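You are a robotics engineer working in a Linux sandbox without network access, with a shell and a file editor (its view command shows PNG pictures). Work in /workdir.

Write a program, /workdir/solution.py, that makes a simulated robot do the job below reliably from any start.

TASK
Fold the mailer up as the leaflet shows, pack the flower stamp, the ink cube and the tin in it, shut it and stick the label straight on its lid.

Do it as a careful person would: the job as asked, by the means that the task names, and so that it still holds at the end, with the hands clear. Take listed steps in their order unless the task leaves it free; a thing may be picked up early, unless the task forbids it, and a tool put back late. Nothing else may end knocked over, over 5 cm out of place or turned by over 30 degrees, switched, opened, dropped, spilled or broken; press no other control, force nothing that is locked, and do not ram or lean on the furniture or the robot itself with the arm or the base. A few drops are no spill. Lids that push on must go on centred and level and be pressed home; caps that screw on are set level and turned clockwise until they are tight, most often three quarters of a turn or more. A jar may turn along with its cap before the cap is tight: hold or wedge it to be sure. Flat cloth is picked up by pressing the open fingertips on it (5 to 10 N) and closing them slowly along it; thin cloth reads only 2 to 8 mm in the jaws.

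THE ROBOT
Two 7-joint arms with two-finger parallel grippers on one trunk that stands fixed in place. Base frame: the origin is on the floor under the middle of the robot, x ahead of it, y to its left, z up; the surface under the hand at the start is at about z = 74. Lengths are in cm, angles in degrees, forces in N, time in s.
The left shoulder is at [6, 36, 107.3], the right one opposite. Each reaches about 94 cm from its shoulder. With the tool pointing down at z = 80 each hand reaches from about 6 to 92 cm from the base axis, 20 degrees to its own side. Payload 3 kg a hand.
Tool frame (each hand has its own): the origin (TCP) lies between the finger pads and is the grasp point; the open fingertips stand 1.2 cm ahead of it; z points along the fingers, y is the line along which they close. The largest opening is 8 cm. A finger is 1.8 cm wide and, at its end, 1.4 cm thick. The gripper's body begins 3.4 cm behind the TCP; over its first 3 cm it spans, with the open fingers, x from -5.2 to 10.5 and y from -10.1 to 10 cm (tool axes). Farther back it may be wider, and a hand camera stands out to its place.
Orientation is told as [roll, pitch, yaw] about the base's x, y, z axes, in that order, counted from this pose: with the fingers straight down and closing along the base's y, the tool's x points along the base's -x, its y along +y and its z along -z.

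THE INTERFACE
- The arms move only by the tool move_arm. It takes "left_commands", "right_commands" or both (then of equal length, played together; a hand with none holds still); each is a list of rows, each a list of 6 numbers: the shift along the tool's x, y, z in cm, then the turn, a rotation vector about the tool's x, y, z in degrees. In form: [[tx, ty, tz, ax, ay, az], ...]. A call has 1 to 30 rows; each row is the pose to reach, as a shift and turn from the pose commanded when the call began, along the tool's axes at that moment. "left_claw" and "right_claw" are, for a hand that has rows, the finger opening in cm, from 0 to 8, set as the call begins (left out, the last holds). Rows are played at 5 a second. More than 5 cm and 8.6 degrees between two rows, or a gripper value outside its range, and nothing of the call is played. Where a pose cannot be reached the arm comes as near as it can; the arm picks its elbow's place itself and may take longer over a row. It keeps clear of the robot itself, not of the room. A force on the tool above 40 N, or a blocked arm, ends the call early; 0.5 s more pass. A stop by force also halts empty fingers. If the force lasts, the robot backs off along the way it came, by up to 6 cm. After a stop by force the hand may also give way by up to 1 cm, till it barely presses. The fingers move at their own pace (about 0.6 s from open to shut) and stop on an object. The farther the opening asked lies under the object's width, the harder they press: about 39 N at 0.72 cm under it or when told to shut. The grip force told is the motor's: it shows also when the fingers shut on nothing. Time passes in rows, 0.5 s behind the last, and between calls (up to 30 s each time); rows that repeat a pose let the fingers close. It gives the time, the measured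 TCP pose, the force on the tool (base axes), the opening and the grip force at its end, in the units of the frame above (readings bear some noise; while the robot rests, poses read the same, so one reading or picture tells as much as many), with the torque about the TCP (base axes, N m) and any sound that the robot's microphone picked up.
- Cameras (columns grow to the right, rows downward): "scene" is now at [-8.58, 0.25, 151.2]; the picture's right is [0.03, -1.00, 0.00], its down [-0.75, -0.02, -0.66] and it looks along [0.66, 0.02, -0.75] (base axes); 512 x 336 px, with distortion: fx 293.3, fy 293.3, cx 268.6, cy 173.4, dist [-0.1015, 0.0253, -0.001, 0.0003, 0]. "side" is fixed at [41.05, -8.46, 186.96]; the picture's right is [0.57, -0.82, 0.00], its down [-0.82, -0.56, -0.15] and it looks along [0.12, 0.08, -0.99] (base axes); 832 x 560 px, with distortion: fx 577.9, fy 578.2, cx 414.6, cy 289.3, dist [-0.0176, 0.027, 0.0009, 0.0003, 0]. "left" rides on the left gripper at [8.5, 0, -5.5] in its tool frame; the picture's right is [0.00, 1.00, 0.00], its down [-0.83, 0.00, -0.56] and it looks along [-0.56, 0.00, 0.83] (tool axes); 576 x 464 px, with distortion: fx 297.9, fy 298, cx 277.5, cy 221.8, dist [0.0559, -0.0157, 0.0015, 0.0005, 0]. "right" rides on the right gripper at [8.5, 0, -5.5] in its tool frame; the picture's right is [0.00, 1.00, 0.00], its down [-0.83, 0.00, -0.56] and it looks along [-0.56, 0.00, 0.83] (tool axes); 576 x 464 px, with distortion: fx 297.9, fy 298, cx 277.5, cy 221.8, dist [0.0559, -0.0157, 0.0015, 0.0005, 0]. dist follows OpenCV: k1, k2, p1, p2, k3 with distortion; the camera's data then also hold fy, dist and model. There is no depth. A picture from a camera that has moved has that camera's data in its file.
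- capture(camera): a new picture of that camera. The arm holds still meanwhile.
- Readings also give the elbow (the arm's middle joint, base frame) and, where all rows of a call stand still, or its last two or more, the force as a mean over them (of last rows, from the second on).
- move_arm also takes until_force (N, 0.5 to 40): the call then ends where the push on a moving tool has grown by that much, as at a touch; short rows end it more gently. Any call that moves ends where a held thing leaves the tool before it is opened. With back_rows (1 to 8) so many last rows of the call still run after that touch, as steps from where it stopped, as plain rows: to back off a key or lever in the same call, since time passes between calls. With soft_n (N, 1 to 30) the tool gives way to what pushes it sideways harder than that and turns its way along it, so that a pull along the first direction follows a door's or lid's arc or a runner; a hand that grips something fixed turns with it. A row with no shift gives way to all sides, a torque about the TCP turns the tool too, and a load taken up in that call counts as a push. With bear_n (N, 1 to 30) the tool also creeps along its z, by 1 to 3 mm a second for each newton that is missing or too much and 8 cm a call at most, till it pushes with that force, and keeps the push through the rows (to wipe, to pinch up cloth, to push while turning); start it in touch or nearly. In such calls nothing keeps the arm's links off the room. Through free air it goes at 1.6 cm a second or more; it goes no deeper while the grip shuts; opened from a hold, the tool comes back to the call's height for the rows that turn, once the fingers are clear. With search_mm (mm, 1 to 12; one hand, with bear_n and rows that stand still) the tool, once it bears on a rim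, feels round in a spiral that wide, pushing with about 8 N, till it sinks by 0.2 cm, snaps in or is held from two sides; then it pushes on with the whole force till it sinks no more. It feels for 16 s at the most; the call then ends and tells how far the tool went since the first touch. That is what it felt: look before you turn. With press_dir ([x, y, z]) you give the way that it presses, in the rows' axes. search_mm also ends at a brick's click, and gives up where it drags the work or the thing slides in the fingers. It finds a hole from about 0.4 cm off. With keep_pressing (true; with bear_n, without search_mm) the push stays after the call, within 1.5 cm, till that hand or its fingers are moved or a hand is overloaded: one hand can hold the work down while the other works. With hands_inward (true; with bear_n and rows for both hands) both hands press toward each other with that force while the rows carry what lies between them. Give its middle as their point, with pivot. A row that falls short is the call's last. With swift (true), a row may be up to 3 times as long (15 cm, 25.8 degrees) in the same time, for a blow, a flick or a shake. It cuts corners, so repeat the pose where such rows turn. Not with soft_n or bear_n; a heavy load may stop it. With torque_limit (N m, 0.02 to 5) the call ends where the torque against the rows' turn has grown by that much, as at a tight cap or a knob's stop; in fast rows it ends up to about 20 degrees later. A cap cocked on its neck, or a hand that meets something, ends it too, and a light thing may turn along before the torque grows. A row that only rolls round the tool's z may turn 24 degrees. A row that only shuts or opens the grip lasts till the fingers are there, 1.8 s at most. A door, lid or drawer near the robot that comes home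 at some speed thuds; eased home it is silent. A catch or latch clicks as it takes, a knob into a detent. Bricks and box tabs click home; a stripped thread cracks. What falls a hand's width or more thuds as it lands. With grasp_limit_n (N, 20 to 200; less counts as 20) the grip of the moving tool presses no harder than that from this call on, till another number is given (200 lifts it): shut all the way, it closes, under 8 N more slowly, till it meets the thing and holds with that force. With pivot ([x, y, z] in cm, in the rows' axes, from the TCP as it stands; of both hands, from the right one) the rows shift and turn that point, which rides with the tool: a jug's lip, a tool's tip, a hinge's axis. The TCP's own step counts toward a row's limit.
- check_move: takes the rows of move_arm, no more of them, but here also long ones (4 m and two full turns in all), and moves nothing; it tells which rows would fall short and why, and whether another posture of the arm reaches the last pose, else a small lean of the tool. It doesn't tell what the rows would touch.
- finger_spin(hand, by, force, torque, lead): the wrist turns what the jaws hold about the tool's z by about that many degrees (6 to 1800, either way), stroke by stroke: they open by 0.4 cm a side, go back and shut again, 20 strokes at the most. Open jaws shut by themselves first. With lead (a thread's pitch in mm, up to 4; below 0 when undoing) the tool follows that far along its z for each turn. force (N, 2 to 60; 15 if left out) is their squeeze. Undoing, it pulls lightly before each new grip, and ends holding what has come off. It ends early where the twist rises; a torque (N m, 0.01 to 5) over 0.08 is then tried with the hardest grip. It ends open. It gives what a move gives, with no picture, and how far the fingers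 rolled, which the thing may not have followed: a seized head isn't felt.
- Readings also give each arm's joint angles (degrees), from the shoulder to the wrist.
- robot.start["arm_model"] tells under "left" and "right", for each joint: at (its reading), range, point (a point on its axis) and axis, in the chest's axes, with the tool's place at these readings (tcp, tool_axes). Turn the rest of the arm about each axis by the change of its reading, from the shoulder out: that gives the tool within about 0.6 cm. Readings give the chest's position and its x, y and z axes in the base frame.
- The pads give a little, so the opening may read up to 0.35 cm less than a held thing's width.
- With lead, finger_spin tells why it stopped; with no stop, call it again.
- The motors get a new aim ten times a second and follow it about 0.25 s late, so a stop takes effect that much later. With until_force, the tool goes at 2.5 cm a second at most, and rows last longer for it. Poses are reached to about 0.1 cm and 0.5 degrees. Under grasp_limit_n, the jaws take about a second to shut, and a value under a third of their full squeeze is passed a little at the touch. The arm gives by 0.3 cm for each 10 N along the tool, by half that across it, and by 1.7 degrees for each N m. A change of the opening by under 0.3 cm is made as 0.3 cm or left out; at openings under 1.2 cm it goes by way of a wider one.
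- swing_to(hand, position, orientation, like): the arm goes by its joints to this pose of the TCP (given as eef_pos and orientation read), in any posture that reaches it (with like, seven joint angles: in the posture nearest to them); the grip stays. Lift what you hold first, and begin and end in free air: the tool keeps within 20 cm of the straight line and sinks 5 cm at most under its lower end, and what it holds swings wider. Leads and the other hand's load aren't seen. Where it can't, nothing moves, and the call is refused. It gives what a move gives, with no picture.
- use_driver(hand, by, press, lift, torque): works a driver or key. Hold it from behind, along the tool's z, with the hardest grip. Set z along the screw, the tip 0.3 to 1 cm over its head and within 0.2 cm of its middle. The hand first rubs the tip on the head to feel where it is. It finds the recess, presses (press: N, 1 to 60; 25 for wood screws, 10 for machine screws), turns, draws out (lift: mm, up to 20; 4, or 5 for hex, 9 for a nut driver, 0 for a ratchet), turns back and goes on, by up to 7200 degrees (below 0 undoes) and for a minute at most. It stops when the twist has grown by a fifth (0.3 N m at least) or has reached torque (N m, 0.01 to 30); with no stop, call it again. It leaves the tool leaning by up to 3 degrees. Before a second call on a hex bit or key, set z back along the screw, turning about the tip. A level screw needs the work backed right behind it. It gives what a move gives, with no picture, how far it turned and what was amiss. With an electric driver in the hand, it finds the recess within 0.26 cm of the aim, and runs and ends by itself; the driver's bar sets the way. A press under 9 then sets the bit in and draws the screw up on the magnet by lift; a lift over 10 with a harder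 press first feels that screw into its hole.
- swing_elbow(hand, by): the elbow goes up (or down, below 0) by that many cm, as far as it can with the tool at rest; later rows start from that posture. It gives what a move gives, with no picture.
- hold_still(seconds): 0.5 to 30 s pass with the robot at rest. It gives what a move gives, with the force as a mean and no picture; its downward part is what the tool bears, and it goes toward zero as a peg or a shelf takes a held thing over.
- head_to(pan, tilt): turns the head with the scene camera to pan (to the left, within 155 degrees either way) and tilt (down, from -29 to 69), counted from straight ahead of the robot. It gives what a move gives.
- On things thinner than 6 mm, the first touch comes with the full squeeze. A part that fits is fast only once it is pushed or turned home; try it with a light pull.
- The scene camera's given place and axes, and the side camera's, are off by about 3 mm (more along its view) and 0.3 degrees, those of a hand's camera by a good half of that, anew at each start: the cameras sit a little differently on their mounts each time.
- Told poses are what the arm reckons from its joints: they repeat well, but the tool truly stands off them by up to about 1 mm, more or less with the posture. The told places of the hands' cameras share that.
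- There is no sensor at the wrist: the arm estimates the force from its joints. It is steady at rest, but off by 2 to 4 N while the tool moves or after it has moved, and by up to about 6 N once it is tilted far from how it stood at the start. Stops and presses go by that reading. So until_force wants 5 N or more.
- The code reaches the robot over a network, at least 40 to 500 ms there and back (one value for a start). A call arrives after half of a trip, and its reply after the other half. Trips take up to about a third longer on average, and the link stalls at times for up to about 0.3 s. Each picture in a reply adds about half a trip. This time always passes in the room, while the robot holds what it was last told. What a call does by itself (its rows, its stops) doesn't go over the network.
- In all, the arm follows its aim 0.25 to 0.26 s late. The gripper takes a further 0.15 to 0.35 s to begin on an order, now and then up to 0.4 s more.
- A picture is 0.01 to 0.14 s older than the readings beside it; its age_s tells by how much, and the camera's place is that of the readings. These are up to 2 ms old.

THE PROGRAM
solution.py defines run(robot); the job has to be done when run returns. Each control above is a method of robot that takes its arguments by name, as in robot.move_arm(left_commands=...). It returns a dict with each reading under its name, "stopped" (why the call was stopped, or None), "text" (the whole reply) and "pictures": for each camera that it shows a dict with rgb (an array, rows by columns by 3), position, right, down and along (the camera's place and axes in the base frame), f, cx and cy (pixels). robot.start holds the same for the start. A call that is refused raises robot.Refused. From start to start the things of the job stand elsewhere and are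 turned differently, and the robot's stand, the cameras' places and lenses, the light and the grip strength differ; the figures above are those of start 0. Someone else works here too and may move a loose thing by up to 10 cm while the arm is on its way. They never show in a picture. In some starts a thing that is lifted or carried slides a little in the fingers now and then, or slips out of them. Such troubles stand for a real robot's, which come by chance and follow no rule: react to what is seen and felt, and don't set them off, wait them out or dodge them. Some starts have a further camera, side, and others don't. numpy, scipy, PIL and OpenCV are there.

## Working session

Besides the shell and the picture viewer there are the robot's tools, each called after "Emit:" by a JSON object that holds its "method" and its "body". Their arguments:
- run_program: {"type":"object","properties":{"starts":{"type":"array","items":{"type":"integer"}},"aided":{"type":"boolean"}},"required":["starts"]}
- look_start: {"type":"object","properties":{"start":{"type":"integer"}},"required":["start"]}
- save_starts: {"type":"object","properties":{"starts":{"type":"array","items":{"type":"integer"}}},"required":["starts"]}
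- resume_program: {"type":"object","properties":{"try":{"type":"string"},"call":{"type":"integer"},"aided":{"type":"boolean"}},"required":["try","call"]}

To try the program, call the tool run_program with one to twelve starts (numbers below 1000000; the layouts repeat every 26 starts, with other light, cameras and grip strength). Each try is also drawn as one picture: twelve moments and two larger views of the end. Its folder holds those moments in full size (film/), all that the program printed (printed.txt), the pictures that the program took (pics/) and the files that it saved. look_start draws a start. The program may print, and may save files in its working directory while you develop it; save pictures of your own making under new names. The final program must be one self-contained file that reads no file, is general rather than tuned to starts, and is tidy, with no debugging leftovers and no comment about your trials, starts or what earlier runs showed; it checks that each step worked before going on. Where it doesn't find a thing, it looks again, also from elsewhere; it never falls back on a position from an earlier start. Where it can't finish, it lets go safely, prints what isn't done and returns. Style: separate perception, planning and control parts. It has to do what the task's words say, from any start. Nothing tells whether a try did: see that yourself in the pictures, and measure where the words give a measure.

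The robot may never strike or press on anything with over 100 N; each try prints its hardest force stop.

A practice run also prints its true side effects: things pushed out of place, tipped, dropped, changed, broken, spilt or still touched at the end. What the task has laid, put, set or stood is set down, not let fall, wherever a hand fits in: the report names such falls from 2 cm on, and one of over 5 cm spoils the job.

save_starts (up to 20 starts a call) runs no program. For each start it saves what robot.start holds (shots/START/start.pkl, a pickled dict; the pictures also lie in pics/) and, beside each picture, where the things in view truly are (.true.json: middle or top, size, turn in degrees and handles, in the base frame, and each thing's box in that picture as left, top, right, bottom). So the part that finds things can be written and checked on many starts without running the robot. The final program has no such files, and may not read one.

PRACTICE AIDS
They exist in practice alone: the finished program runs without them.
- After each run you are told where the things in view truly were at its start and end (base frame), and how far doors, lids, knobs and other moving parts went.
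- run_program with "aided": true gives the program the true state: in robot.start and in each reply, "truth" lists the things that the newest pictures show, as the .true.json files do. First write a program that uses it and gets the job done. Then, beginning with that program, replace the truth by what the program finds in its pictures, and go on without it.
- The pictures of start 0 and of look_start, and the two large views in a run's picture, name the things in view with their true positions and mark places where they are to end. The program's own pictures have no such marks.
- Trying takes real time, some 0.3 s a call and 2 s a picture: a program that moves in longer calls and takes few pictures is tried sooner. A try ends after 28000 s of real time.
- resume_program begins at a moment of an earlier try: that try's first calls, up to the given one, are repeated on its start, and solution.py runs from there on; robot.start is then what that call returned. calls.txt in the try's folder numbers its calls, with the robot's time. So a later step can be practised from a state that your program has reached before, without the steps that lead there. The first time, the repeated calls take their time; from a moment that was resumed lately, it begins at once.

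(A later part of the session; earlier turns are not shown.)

```bash
cd /workdir && cat src/bb_see.py src/bc_plan.py
```

```text
# ---------------------------------------------------------------------------
# Perception
# ---------------------------------------------------------------------------

TABLE = 74.0
BOARD_TOP = TABLE + 0.9
LABEL_HEIGHT = TABLE + 7.5
BOARD_SIZE, FEEDER_SIZE, LABEL_SIZE, STAMP_SIZE = (10.0, 25.0), (12.0, 11.8), (5.6, 8.0), (5.0, 3.2)
FEEDER_BEHIND = 4.25        # from the label's middle to the feeder's
PINK, BLUE, GREY = vec(17, 30), vec(-35, 42), vec(-12, 23)      # hues against the table's wood


def ramp(values, low, high):
    return np.clip((values - low) / (high - low), 0, 1)


class View:
    """A picture without lens distortion, in tones that don't depend on the light:
    redness, blueness and brightness, each in per cent over the table's wood."""

    def __init__(self, picture, correction=Pose()):
        left, _, right = np.linalg.svd(np.column_stack([picture['right'], picture['down'], picture['along']]))
        self.pose = Pose(picture['position'], left @ right) @ correction
        self.lens = np.array([[picture['f'], 0, picture['cx']], [0, picture.get('fy', picture['f']), picture['cy']], [0, 0, 1.0]])
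        rgb = cv2.undistort(np.float32(picture['rgb']), self.lens, np.float64(picture.get('dist', np.zeros(5))))
        self.rgb = rgb  #DEV
        red, green, blue = np.moveaxis(100 * np.log(cv2.GaussianBlur(rgb, (0, 0), 0.6) + 4), -1, 0)
        self.tones = np.dstack([red - green, blue - green, green])
        table = self.from_above(TABLE, (58, 0), (30, 70), 0.5)[0].reshape(-1, 3)
        wood = table[(table[:, 0] - table[:, 1] > 20) & (table[:, 0] + table[:, 1] < 5) & (table[:, 2] > 400)]
        if len(wood) < 50:
            raise Trouble('the table is not in view')
        self.tones -= np.median(wood, axis=0)

    def pixels(self, points, pose=None):
        local = (pose or self.pose).inverse() @ points
        return (local / np.maximum(local[..., 2:], 0.1) @ self.lens.T)[..., :2]

    def from_above(self, height, middle, reach, grain):
        """The tones on a level plane, rows along x and columns along y, and the cells' places."""
        xs, ys = (m + np.arange(-r, r, grain) for m, r in zip(middle, np.broadcast_to(reach, 2)))
        places = np.dstack(np.meshgrid(xs, ys, indexing='ij'))
        pixels = np.float32(self.pixels(np.dstack([places, np.full(places.shape[:2], height)])))
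        return cv2.remap(self.tones, pixels, None, cv2.INTER_LINEAR, borderValue=(0, 0, -300)), places


def hue_near(tones, hue, tolerance):
    return np.linalg.norm(tones[..., :2] - hue, axis=-1) < tolerance


def card_and_wood(tones):
    """How far each tone is card rather than wood, and whether it is one of the two at all."""
    share = tones[..., :2] @ PINK / (PINK @ PINK)
    astray = tones[..., :2] @ unit((-PINK[1], PINK[0]))
    known = (astray < 11) & (astray > -18) & (tones[..., 2] > -150)
    return np.float32(ramp(share, 0.2, 0.8)), cv2.erode(np.float32(known), np.ones((3, 3)))


def largest_patch(mask):
    count, labels, stats, _ = cv2.connectedComponentsWithStats(np.uint8(mask))
    return labels == 1 + stats[1:, cv2.CC_STAT_AREA].argmax() if count > 1 else np.zeros_like(mask, bool)


def rectangle(size, middle=(0, 0)):
    return lambda x, y: (abs(x - middle[0]) < size[0] / 2) & (abs(y - middle[1]) < size[1] / 2)


def disc(radius):
    return lambda x, y: np.hypot(x, y) < radius


def best_match(feature, places, inside, around, reach, yaws):
    """Where, and turned how, the feature stands out most within one shape against a larger one.
    Returns the contrast, the place and the yaw."""
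    grain = places[1, 0, 0] - places[0, 0, 0]
    ticks = np.arange(-round(reach / grain), round(reach / grain) + 1) * grain
    cells = np.dstack(np.meshgrid(ticks, ticks, indexing='ij'))
    found = []
    for yaw in yaws:
        local = np.moveaxis(cells @ turn(Z, yaw)[:2, :2], -1, 0)
        core, rim = inside(*local), around(*local) & ~inside(*local)
        contrast = cv2.filter2D(np.float32(feature), -1, np.float32(core / core.sum() - rim / rim.sum()),
                                borderType=cv2.BORDER_REPLICATE)
        found.append((contrast.max(), places[np.unravel_index(contrast.argmax(), contrast.shape)], yaw))
    return max(found, key=lambda match: match[0])


def find_table_span(scene):
    """The x of the table's front edge, and that of the leaflet's foot."""
    tones, places = scene.from_above(TABLE, (62, 0), (47, 40), 0.5)
    xs, (card, known) = places[:, 0, 0], card_and_wood(tones)
    top = np.mean((known > 0) & (tones[..., 2] > -30 - 20 * card), axis=1)
    edge = xs[np.argmax(cv2.blur(top, (1, 9)).ravel() > 0.55)]
    paper = cv2.erode(np.uint8(hue_near(tones, GREY, 10) & (tones[..., 2] > -15)), np.ones((3, 3)))
    wide = (paper.sum(axis=1) > 20) & (xs > edge + 42)
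    return edge, xs[np.argmax(wide)] - 1.5 if wide.any() else xs[-1]


def find_board(scene):
    tones, places = scene.from_above(BOARD_TOP, (57, 25), (35, 45), 0.4)
    contrast, place, yaw = best_match(hue_near(tones, BLUE, 14), places, rectangle(BOARD_SIZE),
                                      rectangle(np.add(BOARD_SIZE, 4)), 17, range(0, 180, 4))
    return flat_pose(*place, BOARD_TOP, yaw) if contrast > 0.3 else None


def find_label(view, near=None):
    """The label on its dark feeder, its y pointing away from its free end."""
    feeder = rectangle((10, 10), (0, FEEDER_BEHIND))
    if near is None:
        tones, places = view.from_above(LABEL_HEIGHT, (57, -35), 33, 0.3)
        contrast, place, yaw = best_match(np.clip(tones[..., 2], -60, 40), places, rectangle(LABEL_SIZE), feeder, 11,
                                          range(-150, -29, 4))
        return flat_pose(*place, LABEL_HEIGHT, yaw) if contrast > 50 else None
    tones, places = view.from_above(LABEL_HEIGHT, near.p[:2], 8, 0.05)
    paper = cv2.morphologyEx(np.uint8(hue_near(tones, GREY, 13) & (tones[..., 2] > 0)), cv2.MORPH_CLOSE, np.ones((9, 9)))
    contrast, place, yaw = best_match(paper, places, rectangle(LABEL_SIZE), rectangle(np.add(LABEL_SIZE, 1)), 6,
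                                      near.yaw + np.arange(-12, 12.1, 0.5))
    return flat_pose(*place, LABEL_HEIGHT, yaw) if contrast > 0.6 else None


def find_item(view, name, near, reach):
    """The pose of a thing's top, looked for round a point at the height of that top."""
    tones, places = view.from_above(near[2], near[:2], reach, 0.1)
    red, blue, bright = np.moveaxis(tones, -1, 0)
    lit = bright > -130
    if name == 'tin':
        match = best_match(hue_near(tones, GREY, 13) & (bright > -15), places, disc(1.7), disc(2.8), 3, [0])
    elif name == 'ink cube':
        match = best_match((blue > 56) & (red > -10) & lit, places, rectangle((3.4, 3.4)), rectangle((4.4, 4.4)), 3.3, range(0, 90, 2))
    else:
        match = best_match((red > 36) & (blue > 0) & (blue < 60) & lit, places, disc(1.1), disc(1.6), 2, [0])
    contrast, place, yaw = match
    if contrast < 0.4:
        return None
    if name == 'flower stamp':
        yaw = max(range(0, 180, 2), key=lambda yaw: edge_strength(view, flat_pose(*place, near[2], yaw), STAMP_SIZE))
    return flat_pose(*place, near[2], yaw)


def edge_strength(view, pose, size):
    """How sharply the tones change across the outline of a level rectangle."""
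    ticks, half = np.linspace(-0.8, 0.8, 12), np.divide(size, 2)
    rings = [[(sign * (half[0] + out), t * half[1], 0) for sign in (1, -1) for t in ticks]
             + [(t * half[0], sign * (half[1] + out), 0) for sign in (1, -1) for t in ticks] for out in (-0.2, 0.2)]
    inner, outer = cv2.remap(view.tones, np.float32(view.pixels(pose @ rings)), None, cv2.INTER_LINEAR)
    return np.sqrt(np.linalg.norm(inner - outer, axis=1)).mean()


def find_flat_blank(scene):
    """A first guess at the pose of the flat blank."""
    tones, places = scene.from_above(TABLE, (58, 0), (36, 50), 0.5)
    card, known = card_and_wood(tones)
    outlines = [np.float32(outline) for _, _, _, outline in PANELS.values()]

    def blank(x, y):
        sheet = np.zeros((130, 130), np.uint8)
        for outline in outlines:
            cv2.fillPoly(sheet, [np.int32(outline * 2 + 65.5)], 1)
        return cv2.remap(sheet, np.float32(x * 2 + 65), np.float32(y * 2 + 65), cv2.INTER_NEAREST) > 0

    contrast, place, yaw = best_match(card * known, places, blank, rectangle((48, 48), (0, 8.5)), 40, range(-180, 180, 5))
    return flat_pose(*place, TABLE, yaw) if contrast > 0.5 else None


class Outline:
    """Compares the card seen in a view with the outline that the mailer would have."""

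    def __init__(self, view, box):
        self.view = view
        corners = view.pixels(box @ [(x, y, z) for x in (-26, 26) for y in (-17, 34) for z in (0, 22)])
        size = view.tones.shape[1::-1]
        self.first, last = (np.clip(bound, 0, size).astype(int) for bound in (corners.min(axis=0), corners.max(axis=0)))
        self.card, self.known = card_and_wood(view.tones[self.first[1]:last[1], self.first[0]:last[0]])
        self.pixel = np.linalg.norm(view.pose.p - box.p) / view.lens[0, 0]

    def drawn(self, outlines, camera=None):
        sheet = np.zeros(np.multiply(self.card.shape, 3), np.uint8)
        for outline in outlines:
            corners = (self.view.pixels(outline, camera) - self.first) * 3 + 1
            cv2.fillPoly(sheet, [np.int32(np.clip(corners, -9000, 9000) * 16)], 255, shift=4)
        return np.float32(cv2.resize(sheet, self.card.shape[::-1], interpolation=cv2.INTER_AREA)) / 255

    def misfit(self, outlines, blur, camera=None):
        """Drawn less seen, smoothed over `blur` cm."""
        misfit = cv2.GaussianBlur((self.drawn(outlines, camera) - self.card) * self.known, (0, 0), max(blur / self.pixel, 0.8))
        return misfit * self.pixel


def descend(misfit, nudges, spreads, blurs):
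    """Least squares from coarse to fine. `spreads` tell how far each value is likely to be from zero."""
    values = np.zeros(len(nudges))
    for blur in blurs:
        for _ in range(5):
            now = misfit(values, blur)
            slopes = np.array([(misfit(values + nudge, blur) - misfit(values - nudge, blur)) / (2 * nudge.sum())
                               for nudge in np.diag(nudges)])
            weights = np.diag((0.3 / np.asarray(spreads)) ** 2)
            change = -np.linalg.solve(slopes @ slopes.T + weights, slopes @ now + weights @ values)
            values += change
            if np.all(abs(change) < 0.15 * np.asarray(nudges)):
                break
    return values


def mailer_outlines(box, angles):
    return [box @ outline for outline in panel_outlines(angles).values()]


def fit_mailer(views, box, angles, free=(), blurs=(1.5, 0.6, 0.15)):
    """Refines the mailer's pose and the `free` ones of its folds by its outline."""
    sights = [Outline(view, box) for view in views]

    def state(values):
        folds = {name: angles.get(name, 0) + value for name, value in zip(free, values[3:])}
        return box @ flat_pose(*values[:2], 0, values[2]), {**angles, **folds}

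    def misfit(values, blur):
        outlines = mailer_outlines(*state(values))
        return np.concatenate([sight.misfit(outlines, blur).ravel() for sight in sights])

    return state(descend(misfit, [0.15, 0.15, 0.5] + [2.0] * len(free), [3, 3, 10] + [25] * len(free), blurs))


def fit_camera(view, box):
    """The correction of a camera's pose that makes it see the flat blank at `box`."""
    sight, outlines = Outline(view, box), mailer_outlines(box, {})

    def correction(values):
        return Pose(values[:3], Rotation.from_rotvec(values[3:], degrees=True).as_matrix())

    def misfit(values, blur):
        return 3 * sight.misfit(outlines, blur, view.pose @ correction(values)).ravel()

    return correction(descend(misfit, [0.15, 0.15, 0.6, 0.1, 0.1, 0.5], [0.3, 0.3, 0.5, 0.3, 0.3, 0.3], (0.8, 0.15)))


# ---------------------------------------------------------------------------
# Planning: where the work is done
# ---------------------------------------------------------------------------

WORK_YAW = -90.0            # the front wall faces the robot
# Zones (x from, to, y from, to) in the blank's frame that the card or the hands need. The hands pass over
# the low board, but not over the feeder. The left half is folded at one place, the rest at a second.
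BLANK_ZONES = [(-21.5, 21.5, -6, 6), (-14, 14, -12, 22), (-8, 8, 22, 29.5)]
FIRST_LOW_ZONES = BLANK_ZONES + [(-25.3, -21, -2, 6)]
FIRST_HIGH_ZONES = BLANK_ZONES + [(0, 23, -14, 10), (20, 30, -3, 1)]
SECOND_LOW_ZONES = [(-11, 22, -12, 12)]
SECOND_HIGH_ZONES = [(0, 26, -14, -4), (0, 34, -4, 2.5), (0, 32, 2.5, 12), (0, 19, 12, 16)]


def footprint(pose, size):
    ticks = np.linspace(-0.5, 0.5, 9)
    return (pose @ [(size[0] * a, size[1] * b, 0) for a in ticks for b in ticks])[:, :2]


def intrusion(zones, stands, points, margin=1.5):
    """For each stand (x, y, yaw) of the blank, how deep the points come into its zones."""
    stands = np.asarray(stands, float)
    dx, dy = (points[:, k] - stands[..., k, None] for k in (0, 1))
    cos, sin = np.cos(np.radians(stands[..., 2:])), np.sin(np.radians(stands[..., 2:]))
    x, y = cos * dx + sin * dy, cos * dy - sin * dx
    depths = [np.minimum(np.minimum(x - x0, x1 - x), np.minimum(y - y0, y1 - y)).max(axis=-1) for x0, x1, y0, y1 in zones]
    return np.maximum(np.max(depths, axis=0) + margin, 0)


class Room:
    """What stands round the mailer."""

    def __init__(self, edge, leaflet, board, label):
        self.edge, self.leaflet = edge, leaflet
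        self.board = footprint(board, BOARD_SIZE)
        self.feeder = footprint(label @ Pose((0, FEEDER_BEHIND - 1, 0)), np.add(FEEDER_SIZE, (0, 2)))

    def places(self):
        """The two places that leave the hands most room within their reach."""
        x, y = (grid.ravel() for grid in np.meshgrid(np.arange(38, 54, 0.5), np.arange(-20, 18, 0.5)))
        stands = np.column_stack([x, y, np.full(len(x), WORK_YAW)])

        def over(excess):
            return np.maximum(excess, 0) ** 2

        first = (intrusion(FIRST_LOW_ZONES, stands, self.board) ** 2 + intrusion(FIRST_HIGH_ZONES, stands, self.feeder) ** 2
                 + 3 * over(41.5 + 0.6 * np.maximum(abs(y) - 8, 0) - x) + 3 * over(x - 49.5 + 0.6 * np.maximum(abs(y + 4) - 7, 0))
                 + 2 * over(self.edge + 7 - x) + over(x + 33 - self.leaflet) + 0.02 * (x - 46) ** 2 + 0.01 * (y + 3) ** 2)
        second = (intrusion(SECOND_LOW_ZONES, stands, self.board) ** 2 + intrusion(SECOND_HIGH_ZONES, stands, self.feeder) ** 2
                  + 3 * over(39 + 0.4 * np.maximum(abs(y - 2) - 6, 0) - x) + 3 * over(x - 50) + 3 * over(abs(y - 4) - 12)
                  + 2 * over(self.edge + 7.5 - x) + 0.03 * (x - 47) ** 2 + 0.01 * (y - 1) ** 2)
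        self.costs = first.min(), second.min()  #DEV
        return [flat_pose(x[k], y[k], TABLE, WORK_YAW) for k in (first.argmin(), second.argmin())]

    def way(self, start, goal):
        """Poses by which the blank is drawn from start to goal without sweeping anything along."""
        a, b = vec(*start.p[:2], wrapped(start.yaw, goal.yaw)), vec(*goal.p[:2], goal.yaw)
        shifts = np.arange(-12, 12.1, 2)
        stops = np.array([(a + b) / 2 + (dx, dy, share * (b - a)[2])
                          for dx in shifts for dy in shifts for share in (-0.5, -0.25, 0, 0.25, 0.5)])[:, None]
        shares = np.linspace(0.125, 1, 8)[:, None]
        ways = np.concatenate([a + (stops - a) * shares, stops + (b - stops) * shares], axis=1)
        leaflet = np.column_stack([np.full(21, self.leaflet), np.linspace(-30, 30, 21)])
        cost = sum(intrusion(BLANK_ZONES, ways, points) ** 2 for points in (self.board, self.feeder, leaflet)).sum(axis=1)
        cost += (np.maximum(max(self.edge + 7, 40) - ways[..., 0], 0) ** 2).sum(axis=1)
        cost += 0.01 * (((stops[:, 0] - (a + b) / 2) * (1, 1, 0.2)) ** 2).sum(axis=1)
        self.costs += (cost.min(),)  #DEV
        return [flat_pose(x, y, TABLE, yaw) for x, y, yaw in ways[cost.argmin()]]
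```

```bash
cd /workdir && cat src/c_ctrl.py src/d_truth.py; cat T; cat L; ls dev; ls runs | tail -20
```

```text
# ---------------------------------------------------------------------------
# Control
# ---------------------------------------------------------------------------

TIP = 1.2                   # from the TCP to the fingertips
PALM = 3.4                  # from the TCP back to the gripper's body
FINGER = 0.9                # half a finger's width
THICK = 1.4                 # a finger's thickness at its end


def standing(pose, opening, height):
    """The pose, raised or lowered till the lowest corner of its fingertips is at that height."""
    corners = [(x, y, TIP) for x in (-FINGER, FINGER) for y in (-opening / 2 - THICK, opening / 2 + THICK)]
    return pose.shifted((height - (pose @ corners)[:, 2].min()) * Z)


class Arms:
    """Both arms, moved through poses given in the base frame."""

    def __init__(self, robot):
        self.robot = robot
        self.reading = robot.start
        self.calls = 0  #DEV
        self.clicks = 0
        self.aim = {hand: self.pose(hand) for hand in OUTWARD}

    def pose(self, hand):
        R = Rotation.from_euler('xyz', self.reading[f'{hand}_orientation'], degrees=True).as_matrix()
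        return Pose(self.reading[f'{hand}_eef_pos'], R @ TOOL_DOWN)

    def opening(self, hand):
        return self.reading[f'{hand}_gripper_width']

    def force(self, hand):
        return np.array(self.reading[f'{hand}_wrist_force'])

    def move(self, ways, claws=None, step=4.5, swing=8.0, loaded=False, **options):
        """Plays hand -> list of poses, the n-th poses of both hands reached together. Returns whether
        it ended at a touch that was asked for or, `loaded`, where the load left the hand."""
        count = max(len(way) for way in ways.values())
        rows, now = [], dict(self.aim)
        for k in range(count):
            goal = {hand: way[min(k, len(way) - 1)] for hand, way in ways.items()}
            n = max(rows_needed(now[hand], goal[hand], hand, step, swing) for hand in goal)
            rows += [{hand: between(now[hand], goal[hand], (i + 1) / n, hand) for hand in goal} for i in range(n)]
            now.update(goal)
        for first in range(0, len(rows), 30):
            if self._play(rows[first:first + 30], claws or {}, loaded, options):
                return True
        return False

    def _play(self, rows, claws, loaded, options):
        call = dict(options)
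        for hand in rows[0]:
            shifts = [self.aim[hand].inverse() @ row[hand] for row in rows]
            call[f'{hand}_commands'] = [[*map(float, s.p), *map(float, Rotation.from_matrix(s.R).as_rotvec(degrees=True))]
                                        for s in shifts]
            if hand in claws:
                call[f'{hand}_claw'] = float(claws[hand])
        self.reading = self.robot.move_arm(**call)
        self.calls += 1  #DEV
        text, stopped = self.reading['text'], self.reading['stopped']
        extra = [l for l in text.split('\n') if not l.startswith(('t:', 'left_', 'right_', 'chest', 'head pan', 'left joints allow', 'right joints allow', 'stops so far', 'hardest press')) and 'as was asked' not in l]  #DEV
        extra += [l for l in text.split('\n') if l not in extra and any(w in l.lower() for w in ('click', 'sound', 'hear', 'thud'))]  #DEV
        if extra: print('   >>', self.reading['t'], [e[:170] for e in extra])  #DEV
        self.clicks += sum(line.count('click') for line in text.splitlines() if line.startswith('heard'))
        short = 'out of reach' in text
        for hand in rows[0]:
            self.aim[hand] = self.pose(hand) if stopped or short or 'bear_n' in options else rows[-1][hand]
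        if stopped and 'left the tool' in text:
            if loaded:
                return True
            done = int(re.search(r'stopped in row (\d+)', text).group(1)) - 1
            return self._play(rows[min(done, len(rows) - 1):], claws, loaded, options)
        if short or (stopped and 'until_force' not in options):
            raise Trouble('a move was cut short')
        return bool(stopped)

    def go(self, hand, *poses, claw=None, **options):
        return self.move({hand: list(poses)}, None if claw is None else {hand: claw}, **options)

    def shift(self, hand, v, **options):
        return self.go(hand, self.aim[hand].shifted(v), **options)

    def grip(self, hand, opening, **options):
        self.go(hand, self.aim[hand], claw=opening, **options)

    def swing(self, hand, pose, like):
        """Goes to a pose in free air, in the posture nearest to these joint angles. Returns whether it could."""
        angles = Rotation.from_matrix(pose.R @ TOOL_DOWN).as_euler('xyz', degrees=True)
        try:
            self.reading = self.robot.swing_to(hand=hand, position=pose.p.tolist(), orientation=angles.tolist(),
                                               like=[float(angle) for angle in like])
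        except self.robot.Refused as e:
            print('   refused', str(e)[:300])  #DEV
            return False
        self.calls += 1  #DEV
        print('   swung', self.reading['t'], self.reading['stopped'], self.reading[hand + '_joint angles'])  #DEV
        self.aim[hand] = self.pose(hand)
        return not self.reading['stopped']

    def picture(self, camera):
        reply = self.robot.capture(camera=camera)
        self.calls += 1; self.shot = reply  #DEV
        return reply['pictures'][camera]

    def wait(self, seconds):
        self.reading = self.robot.hold_still(seconds=seconds)
        self.calls += 1  #DEV

    def touch_down(self, hand):
        """From a centimetre over a surface, lowers the hand ever more slowly till it touches."""
        drops = [0.3, 0.5, 0.65, *np.arange(0.75, 1.4, 0.04)]
        if not self.go(hand, *[self.aim[hand].shifted(-drop * Z) for drop in drops], until_force=5):
            raise Trouble(f'the {hand} hand felt nothing under it')
        return self.pose(hand)

    def bear(self, hand, force, rows, **options):
        """Pushes straight down with that force for so many rows."""
        down = [float(v) for v in self.aim[hand].R.T @ -Z]
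        self.go(hand, *[self.aim[hand]] * rows, bear_n=force, press_dir=down, **options)

    def press_down(self, hand, force):
        """Lowers the fingertips onto what lies a centimetre under them and leaves them pressing."""
        self.touch_down(hand)
        self.bear(hand, force, 3, keep_pressing=True)

    def lift_off(self, hand):
        """Ends a press. Under load the arm stood off its aim, so the aim is read anew in free air."""
        self.shift(hand, 3 * Z)
        self.aim[hand] = self.pose(hand)


NAMES = {'front wall': 'front', 'back wall': 'back', 'lid': 'lid', 'tuck flap': 'tuck'}
for _h in ('left', 'right'):
    for _a, _b in (('outer wall', 'outer'), ('wall top', 'top'), ('inner wall', 'inner'), ('front ear', 'front ear'), ('back ear', 'back ear'), ('lid wing', 'wing')): NAMES[f'{_h} {_a}'] = f'{_h} {_b}'
def things(r):
    t = r.get('truth') or []
    if isinstance(t, dict): t = t['things']
    return {x['name']: x for x in t}
def short(n): return {'front': 'F', 'back': 'B'}.get(n) or (n if ' ' not in n else n[0].upper() + ''.join(w[0] for w in n.split()[1:]))
class Dev:
    seen = {}
    def mock(self): return type(self.arms.robot).__name__ in ('Mock', 'Rec')
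    def true_box(self):
        m = self.arms.robot.T['mailer'] if self.mock() else things(self.arms.reading)['mailer']
        return flat_pose(*m['centre'][:2], 74, m['yaw'])
    def true_item(self, name):
        if not self.mock():
            for t in (things(self.arms.robot.start), things(self.arms.reading)): self.known = {**getattr(self, 'known', {}), **t}
        t = self.arms.robot.T[name] if self.mock() else self.known[name]
        return flat_pose(*t['centre'][:2], t['centre'][2] if name == 'label' else t.get('foot_top_z', (0, 74.9))[1], t['yaw'])
    def true_angles(self):
        for n, t in things(self.arms.reading).items():
            if n[7:] in NAMES: self.seen[NAMES[n[7:]]] = t['now']
        return self.seen
    def trace(self, tag, hand=None):
        if self.mock(): self.arms.robot.tag = tag; return
        r = self.arms.reading; T = things(r); m = T.get('mailer'); self.true_angles()
        guess = ''
        for n, k, sg in (('front wall', 'front ear', -1), ('back wall', 'back ear', 1)):
            for h in ('right', 'left'):
                e = T.get(f'mailer {h} {k}')
                if m and e and 'mailer ' + n not in T and abs(e['now']) < 4:
                    q = flat_pose(*m['centre'], m['yaw']).inverse() @ e['centre']; guess += f" {n[0]}~{np.degrees(np.arctan2(q[2], sg * q[1] - DEPTH)):.0f}"; break
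        if getattr(self, 'items', 0): guess = ' '.join(f"{n[:3]}{(self.box.inverse() @ T[n]['centre']).round(1)}/{T[n]['tilt']}/{wrapped(T[n]['yaw'] - self.box.yaw):.0f}" for n in ('tin', 'ink cube', 'flower stamp', 'label') if n in T and n in self.items); m = None; T = {}
        print(f"{r['t']:.0f} {tag}:{guess}", m and f"({m['centre'][0]},{m['centre'][1]},{m['centre'][2] - 74:.1f} {m['yaw']:.0f} {m['tilt']})", ' '.join(f"{short(v)}={T['mailer ' + k]['now']:.0f}" for k, v in NAMES.items() if 'mailer ' + k in T and abs(T['mailer ' + k]['now']) > 1.5),
              *([] if hand is None else [f"| {hand[0]} p={(self.box.inverse() @ self.arms.pose(hand)).p} F={(self.box.R.T @ self.arms.force(hand)).round(1)} w={self.arms.opening(hand)}" + (f" H={self.arms.force(OTHER[hand])[2]:.0f}" if abs(self.arms.force(OTHER[hand])[2]) > 4 else '') + f" q={np.array(r[hand + '_joint angles']).astype(int)}"]))
    shots = 0
    def keep(self, cam):
        r = self.arms.shot; self.shots += 1
        pickle.dump(dict(pic=r['pictures'][cam], truth=r.get('truth'), box=self.box and (self.box.p, self.box.R), angles=dict(self.angles), true_angles=dict(self.seen), correction=(self.correction.p, self.correction.R)), open(f'v{self.shots:02d}_{cam}.pkl', 'wb'))
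    def pretend(self):
        self.box = self.true_box(); self.label = self.true_item('label'); self.board = self.true_item('project board')
        self.room = Room(*find_table_span(View(self.arms.robot.start['pictures']['scene'])), self.board, self.label) if 'scene' in self.arms.robot.start.get('pictures', {}) else None
    def compare(self, free=()):
        T = things(self.arms.shot)
        if 'mailer' not in T: return print('   look', self.shots, self.box.p[:2], f'{self.box.yaw:.1f}', {short(n): round(self.angles[n]) for n in free})
        m = T['mailer']; true = flat_pose(*m['centre'][:2], 74, m['yaw']); e = true.inverse() @ self.box
        for n, t in T.items():
            if n[7:] in NAMES: self.seen[NAMES[n[7:]]] = t['now']
        print('   look', self.shots, 'err', e.p[:2], f'{e.yaw:.1f}', ' '.join(f"{short(n)}={self.angles[n]:.0f}/{self.seen.get(n, -99):.0f}" for n in free))
        if np.linalg.norm(e.p) > 0.45 or abs(e.yaw) > 2: self.box = true; print('   TRUTH USED')
    def compare_item(self, name, item):
        t = things(self.arms.shot).get(name)
        print('   see', self.shots, name, item and (t and ((item.p[:2] - t['centre'][:2]), round(wrapped(item.yaw - t['yaw'], 0, 90), 1)) or item.p), '' if item else t)
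    def snap(self, cam, name):
        if self.mock(): return
        self.arms.picture(cam); self.keep(cam); print('   snap', self.shots, name)
#!/bin/bash
# T run start lines [from pattern]
f=/workdir/runs/$(printf %03d $1)_start$2/log.txt
echo "--- $1/$2"; if [ -n "$4" ]; then sed -n "/$4/,\$p" $f | head -$3; else tail -$3 $f; fi | sed -E "s/ q=.*//; s/  +/ /g; s/'(line|e) [0-9]+, in /'/g; s/\[ /[/g" | cut -c1-${W:-260}
#!/bin/bash
# show log of the latest run
d=$(ls -d /workdir/runs/* | tail -${1:-1} | head -1); echo $d $(date +%T); cat $d/log.txt | cut -c1-${2:-200}
cam.py
chk.py
e1.py
e2.py
e3.py
e4.py
e5.py
e6.py
grid.py
help.py
lab_ik.py
lab_ik2.py
labmock.py
layouts.py
lib0.py
mock.py
model.py
pc.py
runmock.py
see.py
stats.py
sweep.py
040_start25
041_start25
042_start25
043_start25
044_start25
045_start25
046_start25
047_start25
048_start25
049_start25
050_start25
051_start25
052_start0
052_start1
052_start14
052_start18
052_start22
052_start25
052_start6
052_start7
```

```bash
cd /workdir && W=220 ./T 52 0 120 survey; ls runs/052_start0 runs/052_start6; ls tmp | head -50
```

```text
--- 52/0
== survey call 0
 look 3 err [0.07 0.14] 0.5 
correction [0.33 0.39 0.39] [-0.06 0.56 0.04]
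== lift_front call 6
7 to front: f~0 b~0 (57.5,-1.6,0.1 -125 0) 
28 edge beyond -0.16 floor 0.04: (57.5,-1.6,0.1 -125 0) | l p=[-4.98 -13.03 1.34] F=[0.2 -1.8 0.5] w=0.0 H=28
32 36: (57.6,-1.6,0.1 -125 0) F=33 | l p=[-5.12 -11.92 4.55] F=[-2. -7.9 3.1] w=0.0 H=28
35 72: (57.6,-1.6,0.1 -125 0) F=71 | l p=[-5.23 -8.98 6.43] F=[1.8 -2.1 1.3] w=0.0 H=27
40 front over: (57.6,-1.6,0.1 -125 0) F=104 | l p=[-5.32 -5.99 5.47] F=[-0.5 -2.1 1.7] w=0.0 H=28
49 front up: f~59 b~0 (57.5,-1.6,0.1 -125 0) 
 look 5 err [0.07 0.19] 0.0 F=56/104
== place_blank call 21
49 to pinch: f~59 b~0 (57.5,-1.6,0.1 -125 0) 
60 pinched: (55.4,-0.4,0.2 -125 0) F=90 | r p=[4.96 -5.85 5. ] F=[0.7 -0.1 -0.1] w=0.16
64 placed: (46.0,-3.1,0.1 -90 0) F=90
77 pressed: (46.0,-3.1,0.2 -90 1) F=89
80 half: (47.8,-3.2,4.8 -89 44) F=61 B=39 lid=5 | r p=[5.05 -1.03 13.49] F=[2.3 -1.2 0. ] w=0.16 H=11
90 over: (54.3,-3.2,5.5 -89 113) F=12 B=112 | r p=[4.99 13.44 14.89] F=[1.2 -0.3 1.3] w=0.16 H=11
96 unpressed: (52.7,-3.2,6.1 -90 77) F=40 B=75
99 down: (46.0,-3.1,0.2 -90 1) F=89 B=50
102 open: (47.5,-2.9,0.1 -89 0) F=42 B=52
103 free: (47.5,-2.9,0.1 -89 0) F=42 B=52
 look 6 err [0.15 0.17] 0.6 F=39/42 B=47/52 lid=4/-0
== first_half call 40
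117 to deep front: (47.5,-2.9,0.1 -89 0) F=42 B=52
134 deep front: (47.8,-2.9,0.1 -88 0) F=146 B=52 Lfe=-10 Rfe=-10 | r p=[4.06 -6.87 4.33] F=[-0.4 0.2 3.4] w=7.98 H=27
137 front done: (47.8,-2.9,0.1 -88 0) F=86 B=52
137 to deep back: (47.8,-2.9,0.1 -88 0) F=86 B=52
147 behind: f~85 (47.8,-2.9,0.1 -88 0) B=83 lid=2 | r p=[3.05 9.61 21.05] F=[2.4 2. -1.9] w=0.0 H=27
149 B88: f~85 (47.8,-2.9,0.1 -88 0) B=84 | r p=[2.91 8.21 5.67] F=[2.1 2.3 -0.4] w=0.0 H=26
152 B120: f~85 (47.8,-2.9,0.1 -88 0) B=119 | r p=[2.9 4.76 5.62] F=[-0.4 1.3 0.6] w=0.0 H=26
160 deep back: (47.7,-2.9,0.1 -89 0) F=86 B=146 Lbe=-11 Rbe=-11 | r p=[2.91 2.64 4.3 ] F=[0.8 1.4 1.8] w=0.0 H=26
163 back done: f~83 (47.7,-2.9,0.1 -89 0) B=84
169 away: (47.7,-2.9,0.1 -89 0) F=86 B=84
 look 7 err [0.16 0.15] -0.2 F=85/86 B=83/84 lid=3/0
== left_half call 60
187 at back ear: f~83 b~85 (47.7,-2.9,0.1 -88 0) | l p=[-13.77 4.63 3.22] F=[1.1 -1.8 -0.5] w=5.98 H=29
190 60 back ear: f~83 b~91 (47.7,-2.9,0.1 -88 0) Lbe=59 | l p=[-10.63 -0.18 4.07] F=[-0.1 -0.7 -1.3] w=5.98 H=28
200 deep back ear: (47.7,-2.9,0.1 -88 0) F=86 B=72 Lbe=152 | l p=[-2.2 2.03 4.14] F=[0.2 -1.2 0.8] w=5.98 H=28
203 back ear back: f~83 b~73 (47.7,-2.9,0.1 -88 0) Lbe=90 | l p=[-10.06 -0.38 4.15] F=[-0.1 -2.7 -0.1] w=5.98 H=28
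208 at front ear: b~73 (47.7,-2.9,0.1 -88 0) F=86 Lbe=90 | l p=[-10.13 -6.58 4.12] F=[0.7 -1.3 1.8] w=5.98 H=29
211 60 front ear: b~73 (47.7,-2.9,0.1 -88 0) F=90 Lfe=60 Lbe=90 | l p=[-7.86 -2.23 4.26] F=[-0.3 -1. 0.2] w=5.98 H=28
220 deep front ear: (47.7,-2.9,0.1 -88 0) F=78 B=72 Lfe=153 Lbe=90 | l p=[-2.06 -2.86 4.41] F=[-1.2 0.2 -0.8] w=5.98 H=28
224 front ear back: b~73 (47.7,-2.9,0.1 -88 0) F=78 Lfe=90 Lbe=90 | l p=[-7.42 -1.94 4.08] F=[0.9 -0.5 0.7] w=5.98 H=28
226 ears done: b~73 (47.7,-2.9,0.1 -88 0) F=78 Lfe=90 Lbe=90
235 back righted: f~76 b~85 (47.7,-2.9,0.1 -88 0) Lbe=90 | l p=[-17.42 4.29 14.55] F=[-0.3 -1.8 0.5] w=7.98 H=28
242 front righted: b~83 (47.8,-2.9,0.1 -89 0) F=86 Lfe=90 Lbe=90 | l p=[-4.02 -8.34 11.21] F=[0.4 -0.5 -1.4] w=5.98 H=26
 look 8 err [0.01 0.15] 0.9 F=85/86 B=85/72 lid=2/1 Lfe=90/90 Lbe=90/90
256 edge beyond 0.13 floor 0.04: f~87 b~81 (47.7,-2.9,0.1 -89 0) Lfe=90 | l p=[-22.62 -0.95 1.28] F=[-0.8 0. -1.3] w=0.0 H=27
260 36: f~87 b~83 (47.8,-3.0,0.1 -89 0) Lt=13 Li=21 Lfe=90 Lbe=90 | l p=[-21.46 -0.97 4.78] F=[-7.6 -0.7 3.5] w=0.0 H=27
260 holder: f~87 b~83 (47.8,-3.0,0.1 -89 0) Lt=13 Li=21 Lfe=90 Lbe=90 | r p=[17.88 -0.76 1.55] F=[1.7 -4.4 26.9] w=5.54
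266 over: f~87 b~83 (47.8,-3.0,0.1 -89 0) Lt=9 Li=123 Lfe=90 Lbe=89 | l p=[-13.25 -0.93 5.16] F=[-0.3 0.2 0.7] w=0.0 H=27
268 inner up: f~87 b~83 (47.8,-3.0,0.1 -89 0) Li=68 Lfe=90 | l p=[-18.24 -1.01 9.53] F=[-1.5 0.2 0.3] w=0.0 H=26
276 pinched: f~87 b~83 (47.8,-2.9,0.1 -89 0) Li=89 Lfe=90 Lbe=89 | l p=[-15.24 -0.99 5.63] F=[-1.7 -2.7 6.1] w=0.16 H=27
279 30: f~87 (47.8,-2.9,0.1 -89 0) Lo=24 Li=71 Lfe=90 Lbe=89 | l p=[-13.98 -0.95 8.34] F=[-4.9 -1.4 1.3] w=0.16 H=27
281 60: f~87 (47.8,-2.9,0.1 -89 0) Lo=54 Li=50 Lfe=90 Lbe=89 | l p=[-11.07 -0.97 10.87] F=[-5.2 -2.9 4.9] w=0.18 H=27
286 88: f~87 b~81 (47.8,-2.9,0.1 -89 0) Lo=84 Lt=-3 Li=30 Lfe=90 | l p=[-7.33 -0.98 11.91] F=[-0.1 -3.4 11.2] w=0.21 H=27
289 opened: f~87 b~81 (47.8,-2.9,0.1 -89 0) Li=53 Lfe=90 Lbe=89 | l p=[-7.32 -0.96 12.08] F=[-0.6 0.6 -0.7] w=4.81 H=27
291 free: f~87 b~81 (47.8,-2.9,0.1 -89 0) Lo=45 Li=53 Lfe=90 | l p=[-17.46 -0.93 13.34] F=[0.2 -0.6 0.5] w=4.81 H=28
295 raised 45: f~87 b~81 (47.8,-2.9,0.1 -89 0) Lo=72 Lt=5 Li=92 Lfe=90 Lbe=89 | l p=[-11.25 -0.96 6.29] F=[1.1 -2.3 -0.5] w=5.11 H=28
297 raised 90: f~87 (47.8,-2.9,0.1 -89 0) Lo=90 Lt=2 Li=66 Lfe=90 Lbe=90 | l p=[-7.49 -1.01 7.83] F=[1. -0.3 -2.1] w=5.11 H=28
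300 upright: (47.8,-2.9,0.1 -89 0) F=86 Lo=89 Lt=6 Li=105 Lfe=90 Lbe=90 | l p=[-6.18 -0.95 6.26] F=[0.2 0.3 -1. ] w=5.11 H=27
301 down: (47.8,-2.9,0.1 -89 0) F=86 Lo=90 Lt=8 Li=114 Lfe=90 Lbe=90 | l p=[-6.11 -0.94 5.1 ] F=[0.5 -1. 1.8] w=5.11 H=27
 >> 309.9 ['stopped in row 1 (left hand): the held thing left the tool; the commanded pose is now the measured one']
312 rolled: f~87 b~83 (47.8,-2.9,0.1 -89 0) Lo=90 Lt=50 Li=126 Lfe=90 Lbe=90 | l p=[-8.23 -0.99 3.58] F=[0.9 0.6 -0.1] w=0.85 H=28
316 pressed: f~87 b~81 (47.8,-2.9,0.1 -89 0) Lo=90 Lt=74 Li=103 Lfe=90 Lbe=90 | l p=[-8.24 -0.95 3.09] F=[-1.8 -2.9 18.8] w=0.9 H=27
 >> 322.1 ['heard: click, click']
322 rocked 6: f~87 b~83 (47.8,-2.9,0.1 -89 0) Lo=90 Lt=88 Li=92 Lfe=90 Lbe=90 | l p=[-8.35 -0.97 3.01] F=[3.9 -2. 13.1] w=0.92 H=27
324 rocked -6: f~89 b~85 (47.8,-3.0,0.2 -89 1) Lo=90 Lt=88 Li=92 Lfe=90 Lbe=90 Ro=-4 Ri=2 | l p=[-8.28 -0.94 2.99] F=[-0.8 -2.9 12.8] w=0.92 H=27
327 squeezed: f~87 b~87 (47.9,-2.9,0.1 -89 0) Lo=90 Lt=90 Li=90 Lfe=90 Lbe=90 | l p=[-8.33 -0.94 2.99] F=[-2. -3.5 14.1] w=0.62 H=27
332 released: f~89 (47.8,-2.9,0.1 -89 0) Lo=90 Lt=89 Li=90 Lfe=90 Lbe=90 | l p=[-8.32 -1.01 11.44] F=[0.3 -1.4 0.1] w=3.01 H=27
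 look 9 err [0.1 0.23] 0.3 F=85/87 B=87/87 lid=3/1
== move_over call 122
340 wall taken: (47.8,-3.0,0.1 -89 0) F=87 B=87 Lo=90 Lt=89 Li=91 Lfe=90 Lbe=90 | l p=[-8.31 -0.9 5.78] F=[0.4 0.2 1.5] w=0.6
346 slid: (45.8,4.0,0.1 -90 0) F=87 B=87 Lo=90 Lt=88 Li=92 Lfe=90 Lbe=90 | l p=[-8.32 -0.9 11.77] F=[0.4 -1.5 0.9] w=4.0
 look 10 err [0.06 0.14] -0.0 F=85/87 B=88/87 lid=2/1
355 wall held: (45.8,4.0,0.1 -90 0) F=87 B=87 Lo=90 Lt=94 Li=87 Lfe=90 Lbe=90 | l p=[-8.31 -3.69 7.89] F=[1.6 -6.1 23.1] w=0.0
== right_half call 131
359 at back ear: b~87 (45.8,4.0,0.1 -90 0) F=87 Lo=90 Lt=96 Li=84 Lfe=90 Lbe=90 | r p=[13.82 4.62 3.17] F=[-0.4 1. 0.9] w=6.03 H=23
362 60 back ear: f~85 (45.8,4.0,0.1 -90 0) Lo=90 Lt=96 Li=84 Lfe=90 Lbe=90 Rbe=58 | r p=[10.59 -0.18 4.07] F=[0.9 -0.4 -0.5] w=6.03 H=22
372 deep back ear: (45.9,4.0,0.1 -90 0) F=87 B=86 lid=-4 Lo=90 Lt=96 Li=84 Lfe=90 Lbe=90 Rbe=157 | r p=[2.19 2.07 4.13] F=[-2.7 -2.1 2.4] w=6.03 H=23
375 back ear back: f~85 (45.9,4.0,0.1 -90 0) Lo=90 Lt=96 Li=84 Lfe=90 Lbe=90 Rbe=92 | r p=[10.13 -0.31 4.16] F=[-0.7 -1.3 3.9] w=6.03 H=25
380 at front ear: (45.9,4.0,0.1 -90 0) F=87 Lo=90 Lt=96 Li=84 Lfe=90 Lbe=90 Rbe=92 | r p=[10.11 -6.55 4.07] F=[-0.8 0.1 1.1] w=6.03 H=23
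383 60 front ear: (45.9,4.0,0.1 -90 0) F=88 Lo=90 Lt=96 Li=84 Lfe=90 Lbe=90 Rfe=58 Rbe=92 | r p=[7.78 -2.13 4.2 ] F=[0.9 1.7 0. ] w=6.03 H=25
393 deep front ear: (45.9,4.0,0.1 -90 0) F=88 B=87 Lo=90 Lt=96 Li=84 Lfe=90 Lbe=90 Rfe=159 Rbe=92 | r p=[2.01 -2.88 4.37] F=[-0.9 0.2 1.3] w=6.03 H=23
395 front ear back: (45.9,4.0,0.1 -90 0) F=88 Lo=90 Lt=96 Li=84 Lfe=90 Lbe=90 Rfe=94 Rbe=92 | r p=[7.43 -1.91 4.15] F=[0.1 1.8 1.4] w=6.03 H=25
397 ears done: (45.9,4.0,0.1 -90 0) F=88 Lo=90 Lt=96 Li=84 Lfe=90 Lbe=90 Rfe=94 Rbe=92
 look 11 err [0.2 0.14] -0.4 F=85/88 B=87/87 lid=0/-4 Rfe=90/94 Rbe=90/92
410 edge beyond 0.35 floor 0.07: (45.9,4.0,0.1 -90 0) F=88 Lo=90 Lt=96 Li=84 Lfe=90 Lbe=90 | r p=[22.4 -0.99 1.29] F=[1.3 2.3 0.1] w=0.0 H=25
 >> 411.1 ['stopped in row 4 (right hand): the force on the tool passed its limit at 40 N (the readings are from after the stop); the commanded pose is now the measured one']
['run', '<module>', 'right_half', 'side', 'lift_flap', 'lift_edge', 'go', 'go', 'move', '_play', " raise Trouble('a move was cut short')", '<run_path>.Trouble: a move was cut short'] [[42.6, 12.7, -11.6, 148.4, 110.8, 29
== end call 149
runs/052_start0:
calls.txt
film
film.png
log.txt
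pics
printed.txt
solution.py
v01_scene.pkl
v02_left.pkl
v03_right.pkl
v04_scene.pkl
v05_scene.pkl
v06_scene.pkl
v07_scene.pkl
v08_scene.pkl
v09_scene.pkl
v10_scene.pkl
v11_scene.pkl

runs/052_start6:
calls.txt
film
film.png
log.txt
pics
printed.txt
solution.py
v01_scene.pkl
v02_left.pkl
v03_right.pkl
v04_scene.pkl
v05_right.pkl
v06_right.pkl
v07_right.pkl
v08_right.pkl
v09_right.pkl
v10_right.pkl
v11_scene.pkl
v12_right.pkl
v13_right.pkl
v14_right.pkl
a.png
a.txt
b.png
b.txt
col.py
geo.py
h.py
lab.png
leaf.png
log.txt
m0.png
m1.png
m2.png
mk.py
mont.py
o.png
o.py
o1
o2
o3
o4
sum.py
sweep.pkl
t.py
t1.py
t2.py
t3.py
t4.py
tab.py
```

View /workdir/start0/pics/000_side.png

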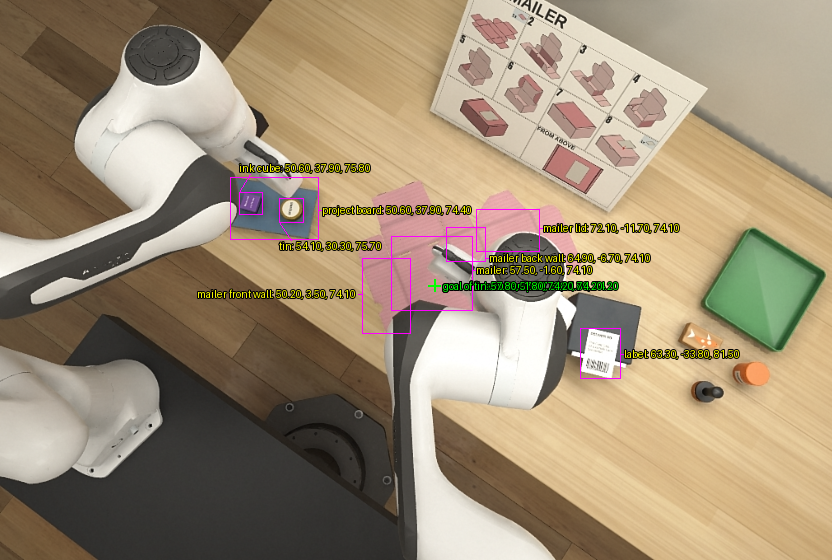

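```bash
cd /workdir && for s in 25 1 7 14 22; do echo "--- $s"; grep -E "edge|36:|72:|over|>>|holder|Trouble|front up" runs/052_start$s/log.txt | sed -E "s/  +/ /g" | cut -c1-250; done; cat runs/052_start0/printed.txt | tail -20
```

```text
--- 25
25 edge beyond -0.16 floor 0.03: (50.1,-3.6,0.1 -84 0) | r p=[ 5.01 -13.03 1.27] F=[-1.8 -1.3 -0.7] w=0.0 H=28 q=[ 22 23 10 149 -30 8 56]
29 36: (50.2,-3.6,0.1 -83 0) F=33 | r p=[ 5.04 -11.87 4.59] F=[-0.5 -6.4 -1.2] w=0.0 H=27 q=[ 14 18 18 149 -24 14 49]
31 72: (50.3,-3.6,0.1 -83 0) F=71 | r p=[ 5.2 -8.82 6.61] F=[-0.5 -5. 1.2] w=0.0 H=28 q=[ -5 20 35 150 -10 7 30]
36 front over: (50.3,-3.6,0.1 -83 0) F=104 | r p=[ 5.35 -5.74 5.59] F=[-2.1 -3.6 1.5] w=0.0 H=27 q=[-12 27 38 146 -9 4 24]
44 front up: f~59 (50.2,-3.6,0.1 -83 0) 
77 over: (54.4,-3.2,5.6 -89 113) F=12 B=112 | r p=[ 4.96 13.34 14.82] F=[-0.6 -0.1 -0.6] w=0.16 H=11 q=[ -4 40 28 93 11 74 -68]
225 edge beyond 0.48 floor 0.07: f~83 b~85 (47.8,-3.0,0.1 -88 0) Lfe=90 | l p=[-22.27 -1.01 1.3 ] F=[-1.2 0. -0.2] w=0.0 H=28 q=[ 15 24 4 146 -11 9 32]
 >> 226.4 ['stopped in row 4 (left hand): the force on the tool passed its limit at 40 N (the readings are from after the stop); the commanded pose is now the measured one']
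['line 1385, in run', 'e 1, in <module>', 'line 1353, in left_half', 'line 1348, in side', 'line 1015, in lift_flap', 'line 798, in lift_edge', 'line 734, in go', 'line 572, in go', 'line 540, in move', 'line 568, in _play', " raise Trouble('a move w
--- 1
27 edge beyond -0.01 floor 0.04: (60.9,-3.3,0.1 -19 0) | r p=[ -2.99 -12.88 1.27] F=[-0.8 -1.1 -0.1] w=0.0 H=26 q=[ 23 31 0 130 -1 18 -46]
31 36: (61.0,-3.2,0.1 -19 0) F=33 | r p=[ -2.9 -11.78 4.67] F=[ 0.7 -5.9 1.8] w=0.0 H=27 q=[ 24 27 0 129 -1 23 -44]
33 72: (61.0,-3.2,0.1 -19 0) F=69 | r p=[-2.85 -8.97 6.83] F=[-1.1 -4.7 8.5] w=0.0 H=27 q=[ 5 27 19 130 16 16 -63]
39 front over: (61.0,-3.2,0.1 -19 0) F=104 | r p=[-2.77 -5.44 6.9 ] F=[-5.7 5.9 31.1] w=0.0 H=25 q=[ 0 31 28 127 22 13 -70]
 >> 40.0 ['stopped in row 2 (right hand): the force on the tool passed its limit at 40 N (the readings are from after the stop); the commanded pose is now the measured one']
['line 1385, in run', 'e 1, in <module>', 'line 827, in lift_front', 'line 734, in go', 'line 572, in go', 'line 540, in move', 'line 568, in _play', " raise Trouble('a move was cut short')", '<run_path>.Trouble: a move was cut short'] [[18.0, 42.3, 
--- 7
25 edge beyond -0.31 floor 0.01: (40.9,0.2,0.1 -105 0) | l p=[ -4.98 -13.18 1.22] F=[ 0.2 -0.9 -1.4] w=0.0 H=28 q=[ 38 20 3 157 -31 2 58]
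28 36: (41.0,0.2,0.1 -106 0) F=3 | l p=[ -5.03 -11.8 4.58] F=[ 0.4 -2.1 -0.3] w=0.0 H=27 q=[ 27 14 15 158 -24 9 50]
31 72: (41.0,0.2,0.1 -106 0) F=3 | l p=[-5.27 -9.01 6.53] F=[ 0.3 -1.7 0.3] w=0.0 H=28 q=[ 5 14 33 159 -10 1 32]
36 front over: (41.0,0.2,0.1 -106 0) F=3 | l p=[-5.36 -5.99 5.44] F=[ 1.2 -2.4 0.8] w=0.0 H=26 q=[ -2 22 36 156 -11 -5 27]
44 front up: f~4 b~0 (41.0,0.2,0.1 -106 0) 
 >> 50.9 ['right hand out of reach, approached as far as the arm can: row 7 (row 7: joint 2, 4 at its end (1 is at the shoulder); short by 4.2 cm and 1.0 degrees)']
['line 1385, in run', 'e 1, in <module>', 'line 852, in place_blank', 'line 842, in take_front', 'line 734, in go', 'line 572, in go', 'line 540, in move', 'line 568, in _play', " raise Trouble('a move was cut short')", '<run_path>.Trouble: a move wa
--- 14
24 edge beyond -0.16 floor 0.05: (44.8,-5.2,0.1 -59 0) | r p=[ 5.02 -13.03 1.27] F=[-0.4 -1. 0.9] w=0.0 H=26 q=[ 27 20 1 158 -19 1 16]
 >> 25.7 ['stopped in row 4 (right hand): the force on the tool passed its limit at 40 N (the readings are from after the stop); the commanded pose is now the measured one']
['line 1385, in run', 'e 1, in <module>', 'line 821, in lift_front', 'line 798, in lift_edge', 'line 734, in go', 'line 572, in go', 'line 540, in move', 'line 568, in _play', " raise Trouble('a move was cut short')", '<run_path>.Trouble: a move was 
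--- 22
26 edge beyond -0.14 floor 0.03: (56.2,-0.7,0.1 -118 0) | l p=[ -5.04 -13.01 1.28] F=[-0.6 -1.3 0.5] w=0.0 H=28 q=[ 26 28 4 136 -8 14 11]
29 36: (56.3,-0.7,0.1 -118 0) F=33 | l p=[ -5. -11.99 4.63] F=[ -0.7 -11.9 4.4] w=0.0 H=28 q=[ 25 24 6 135 -7 20 9]
32 72: (56.3,-0.7,0.1 -118 0) F=72 | l p=[-5.17 -8.92 6.53] F=[0.7 0.9 0.3] w=0.0 H=28 q=[ 9 25 20 135 6 13 -6]
36 front over: (56.3,-0.7,0.1 -118 0) F=107 | l p=[-5.26 -5.85 5.45] F=[-1.6 1.2 0.8] w=0.0 H=28 q=[ 2 31 26 130 9 11 -12]
44 front up: f~60 b~0 (56.2,-0.7,0.1 -118 0) 
81 over: (58.3,-10.2,5.6 -89 112) F=13 B=111 Lo=-2 Lt=-2 Li=-2 | r p=[ 4.95 13.32 14.98] F=[ 1. -1.4 0.2] w=0.17 H=11 q=[-17 47 39 87 0 80 -66]
 >> 220.6 ['stopped in row 2 (left hand): the force on the tool passed its limit at 40 N (the readings are from after the stop); the commanded pose is now the measured one']
['line 1385, in run', 'e 1, in <module>', 'line 1353, in left_half', 'line 1348, in side', 'line 1015, in lift_flap', 'line 788, in lift_edge', ' raise Trouble("a panel\'s edge was not felt")', "<run_path>.Trouble: a panel's edge was not felt"] [[27.
```

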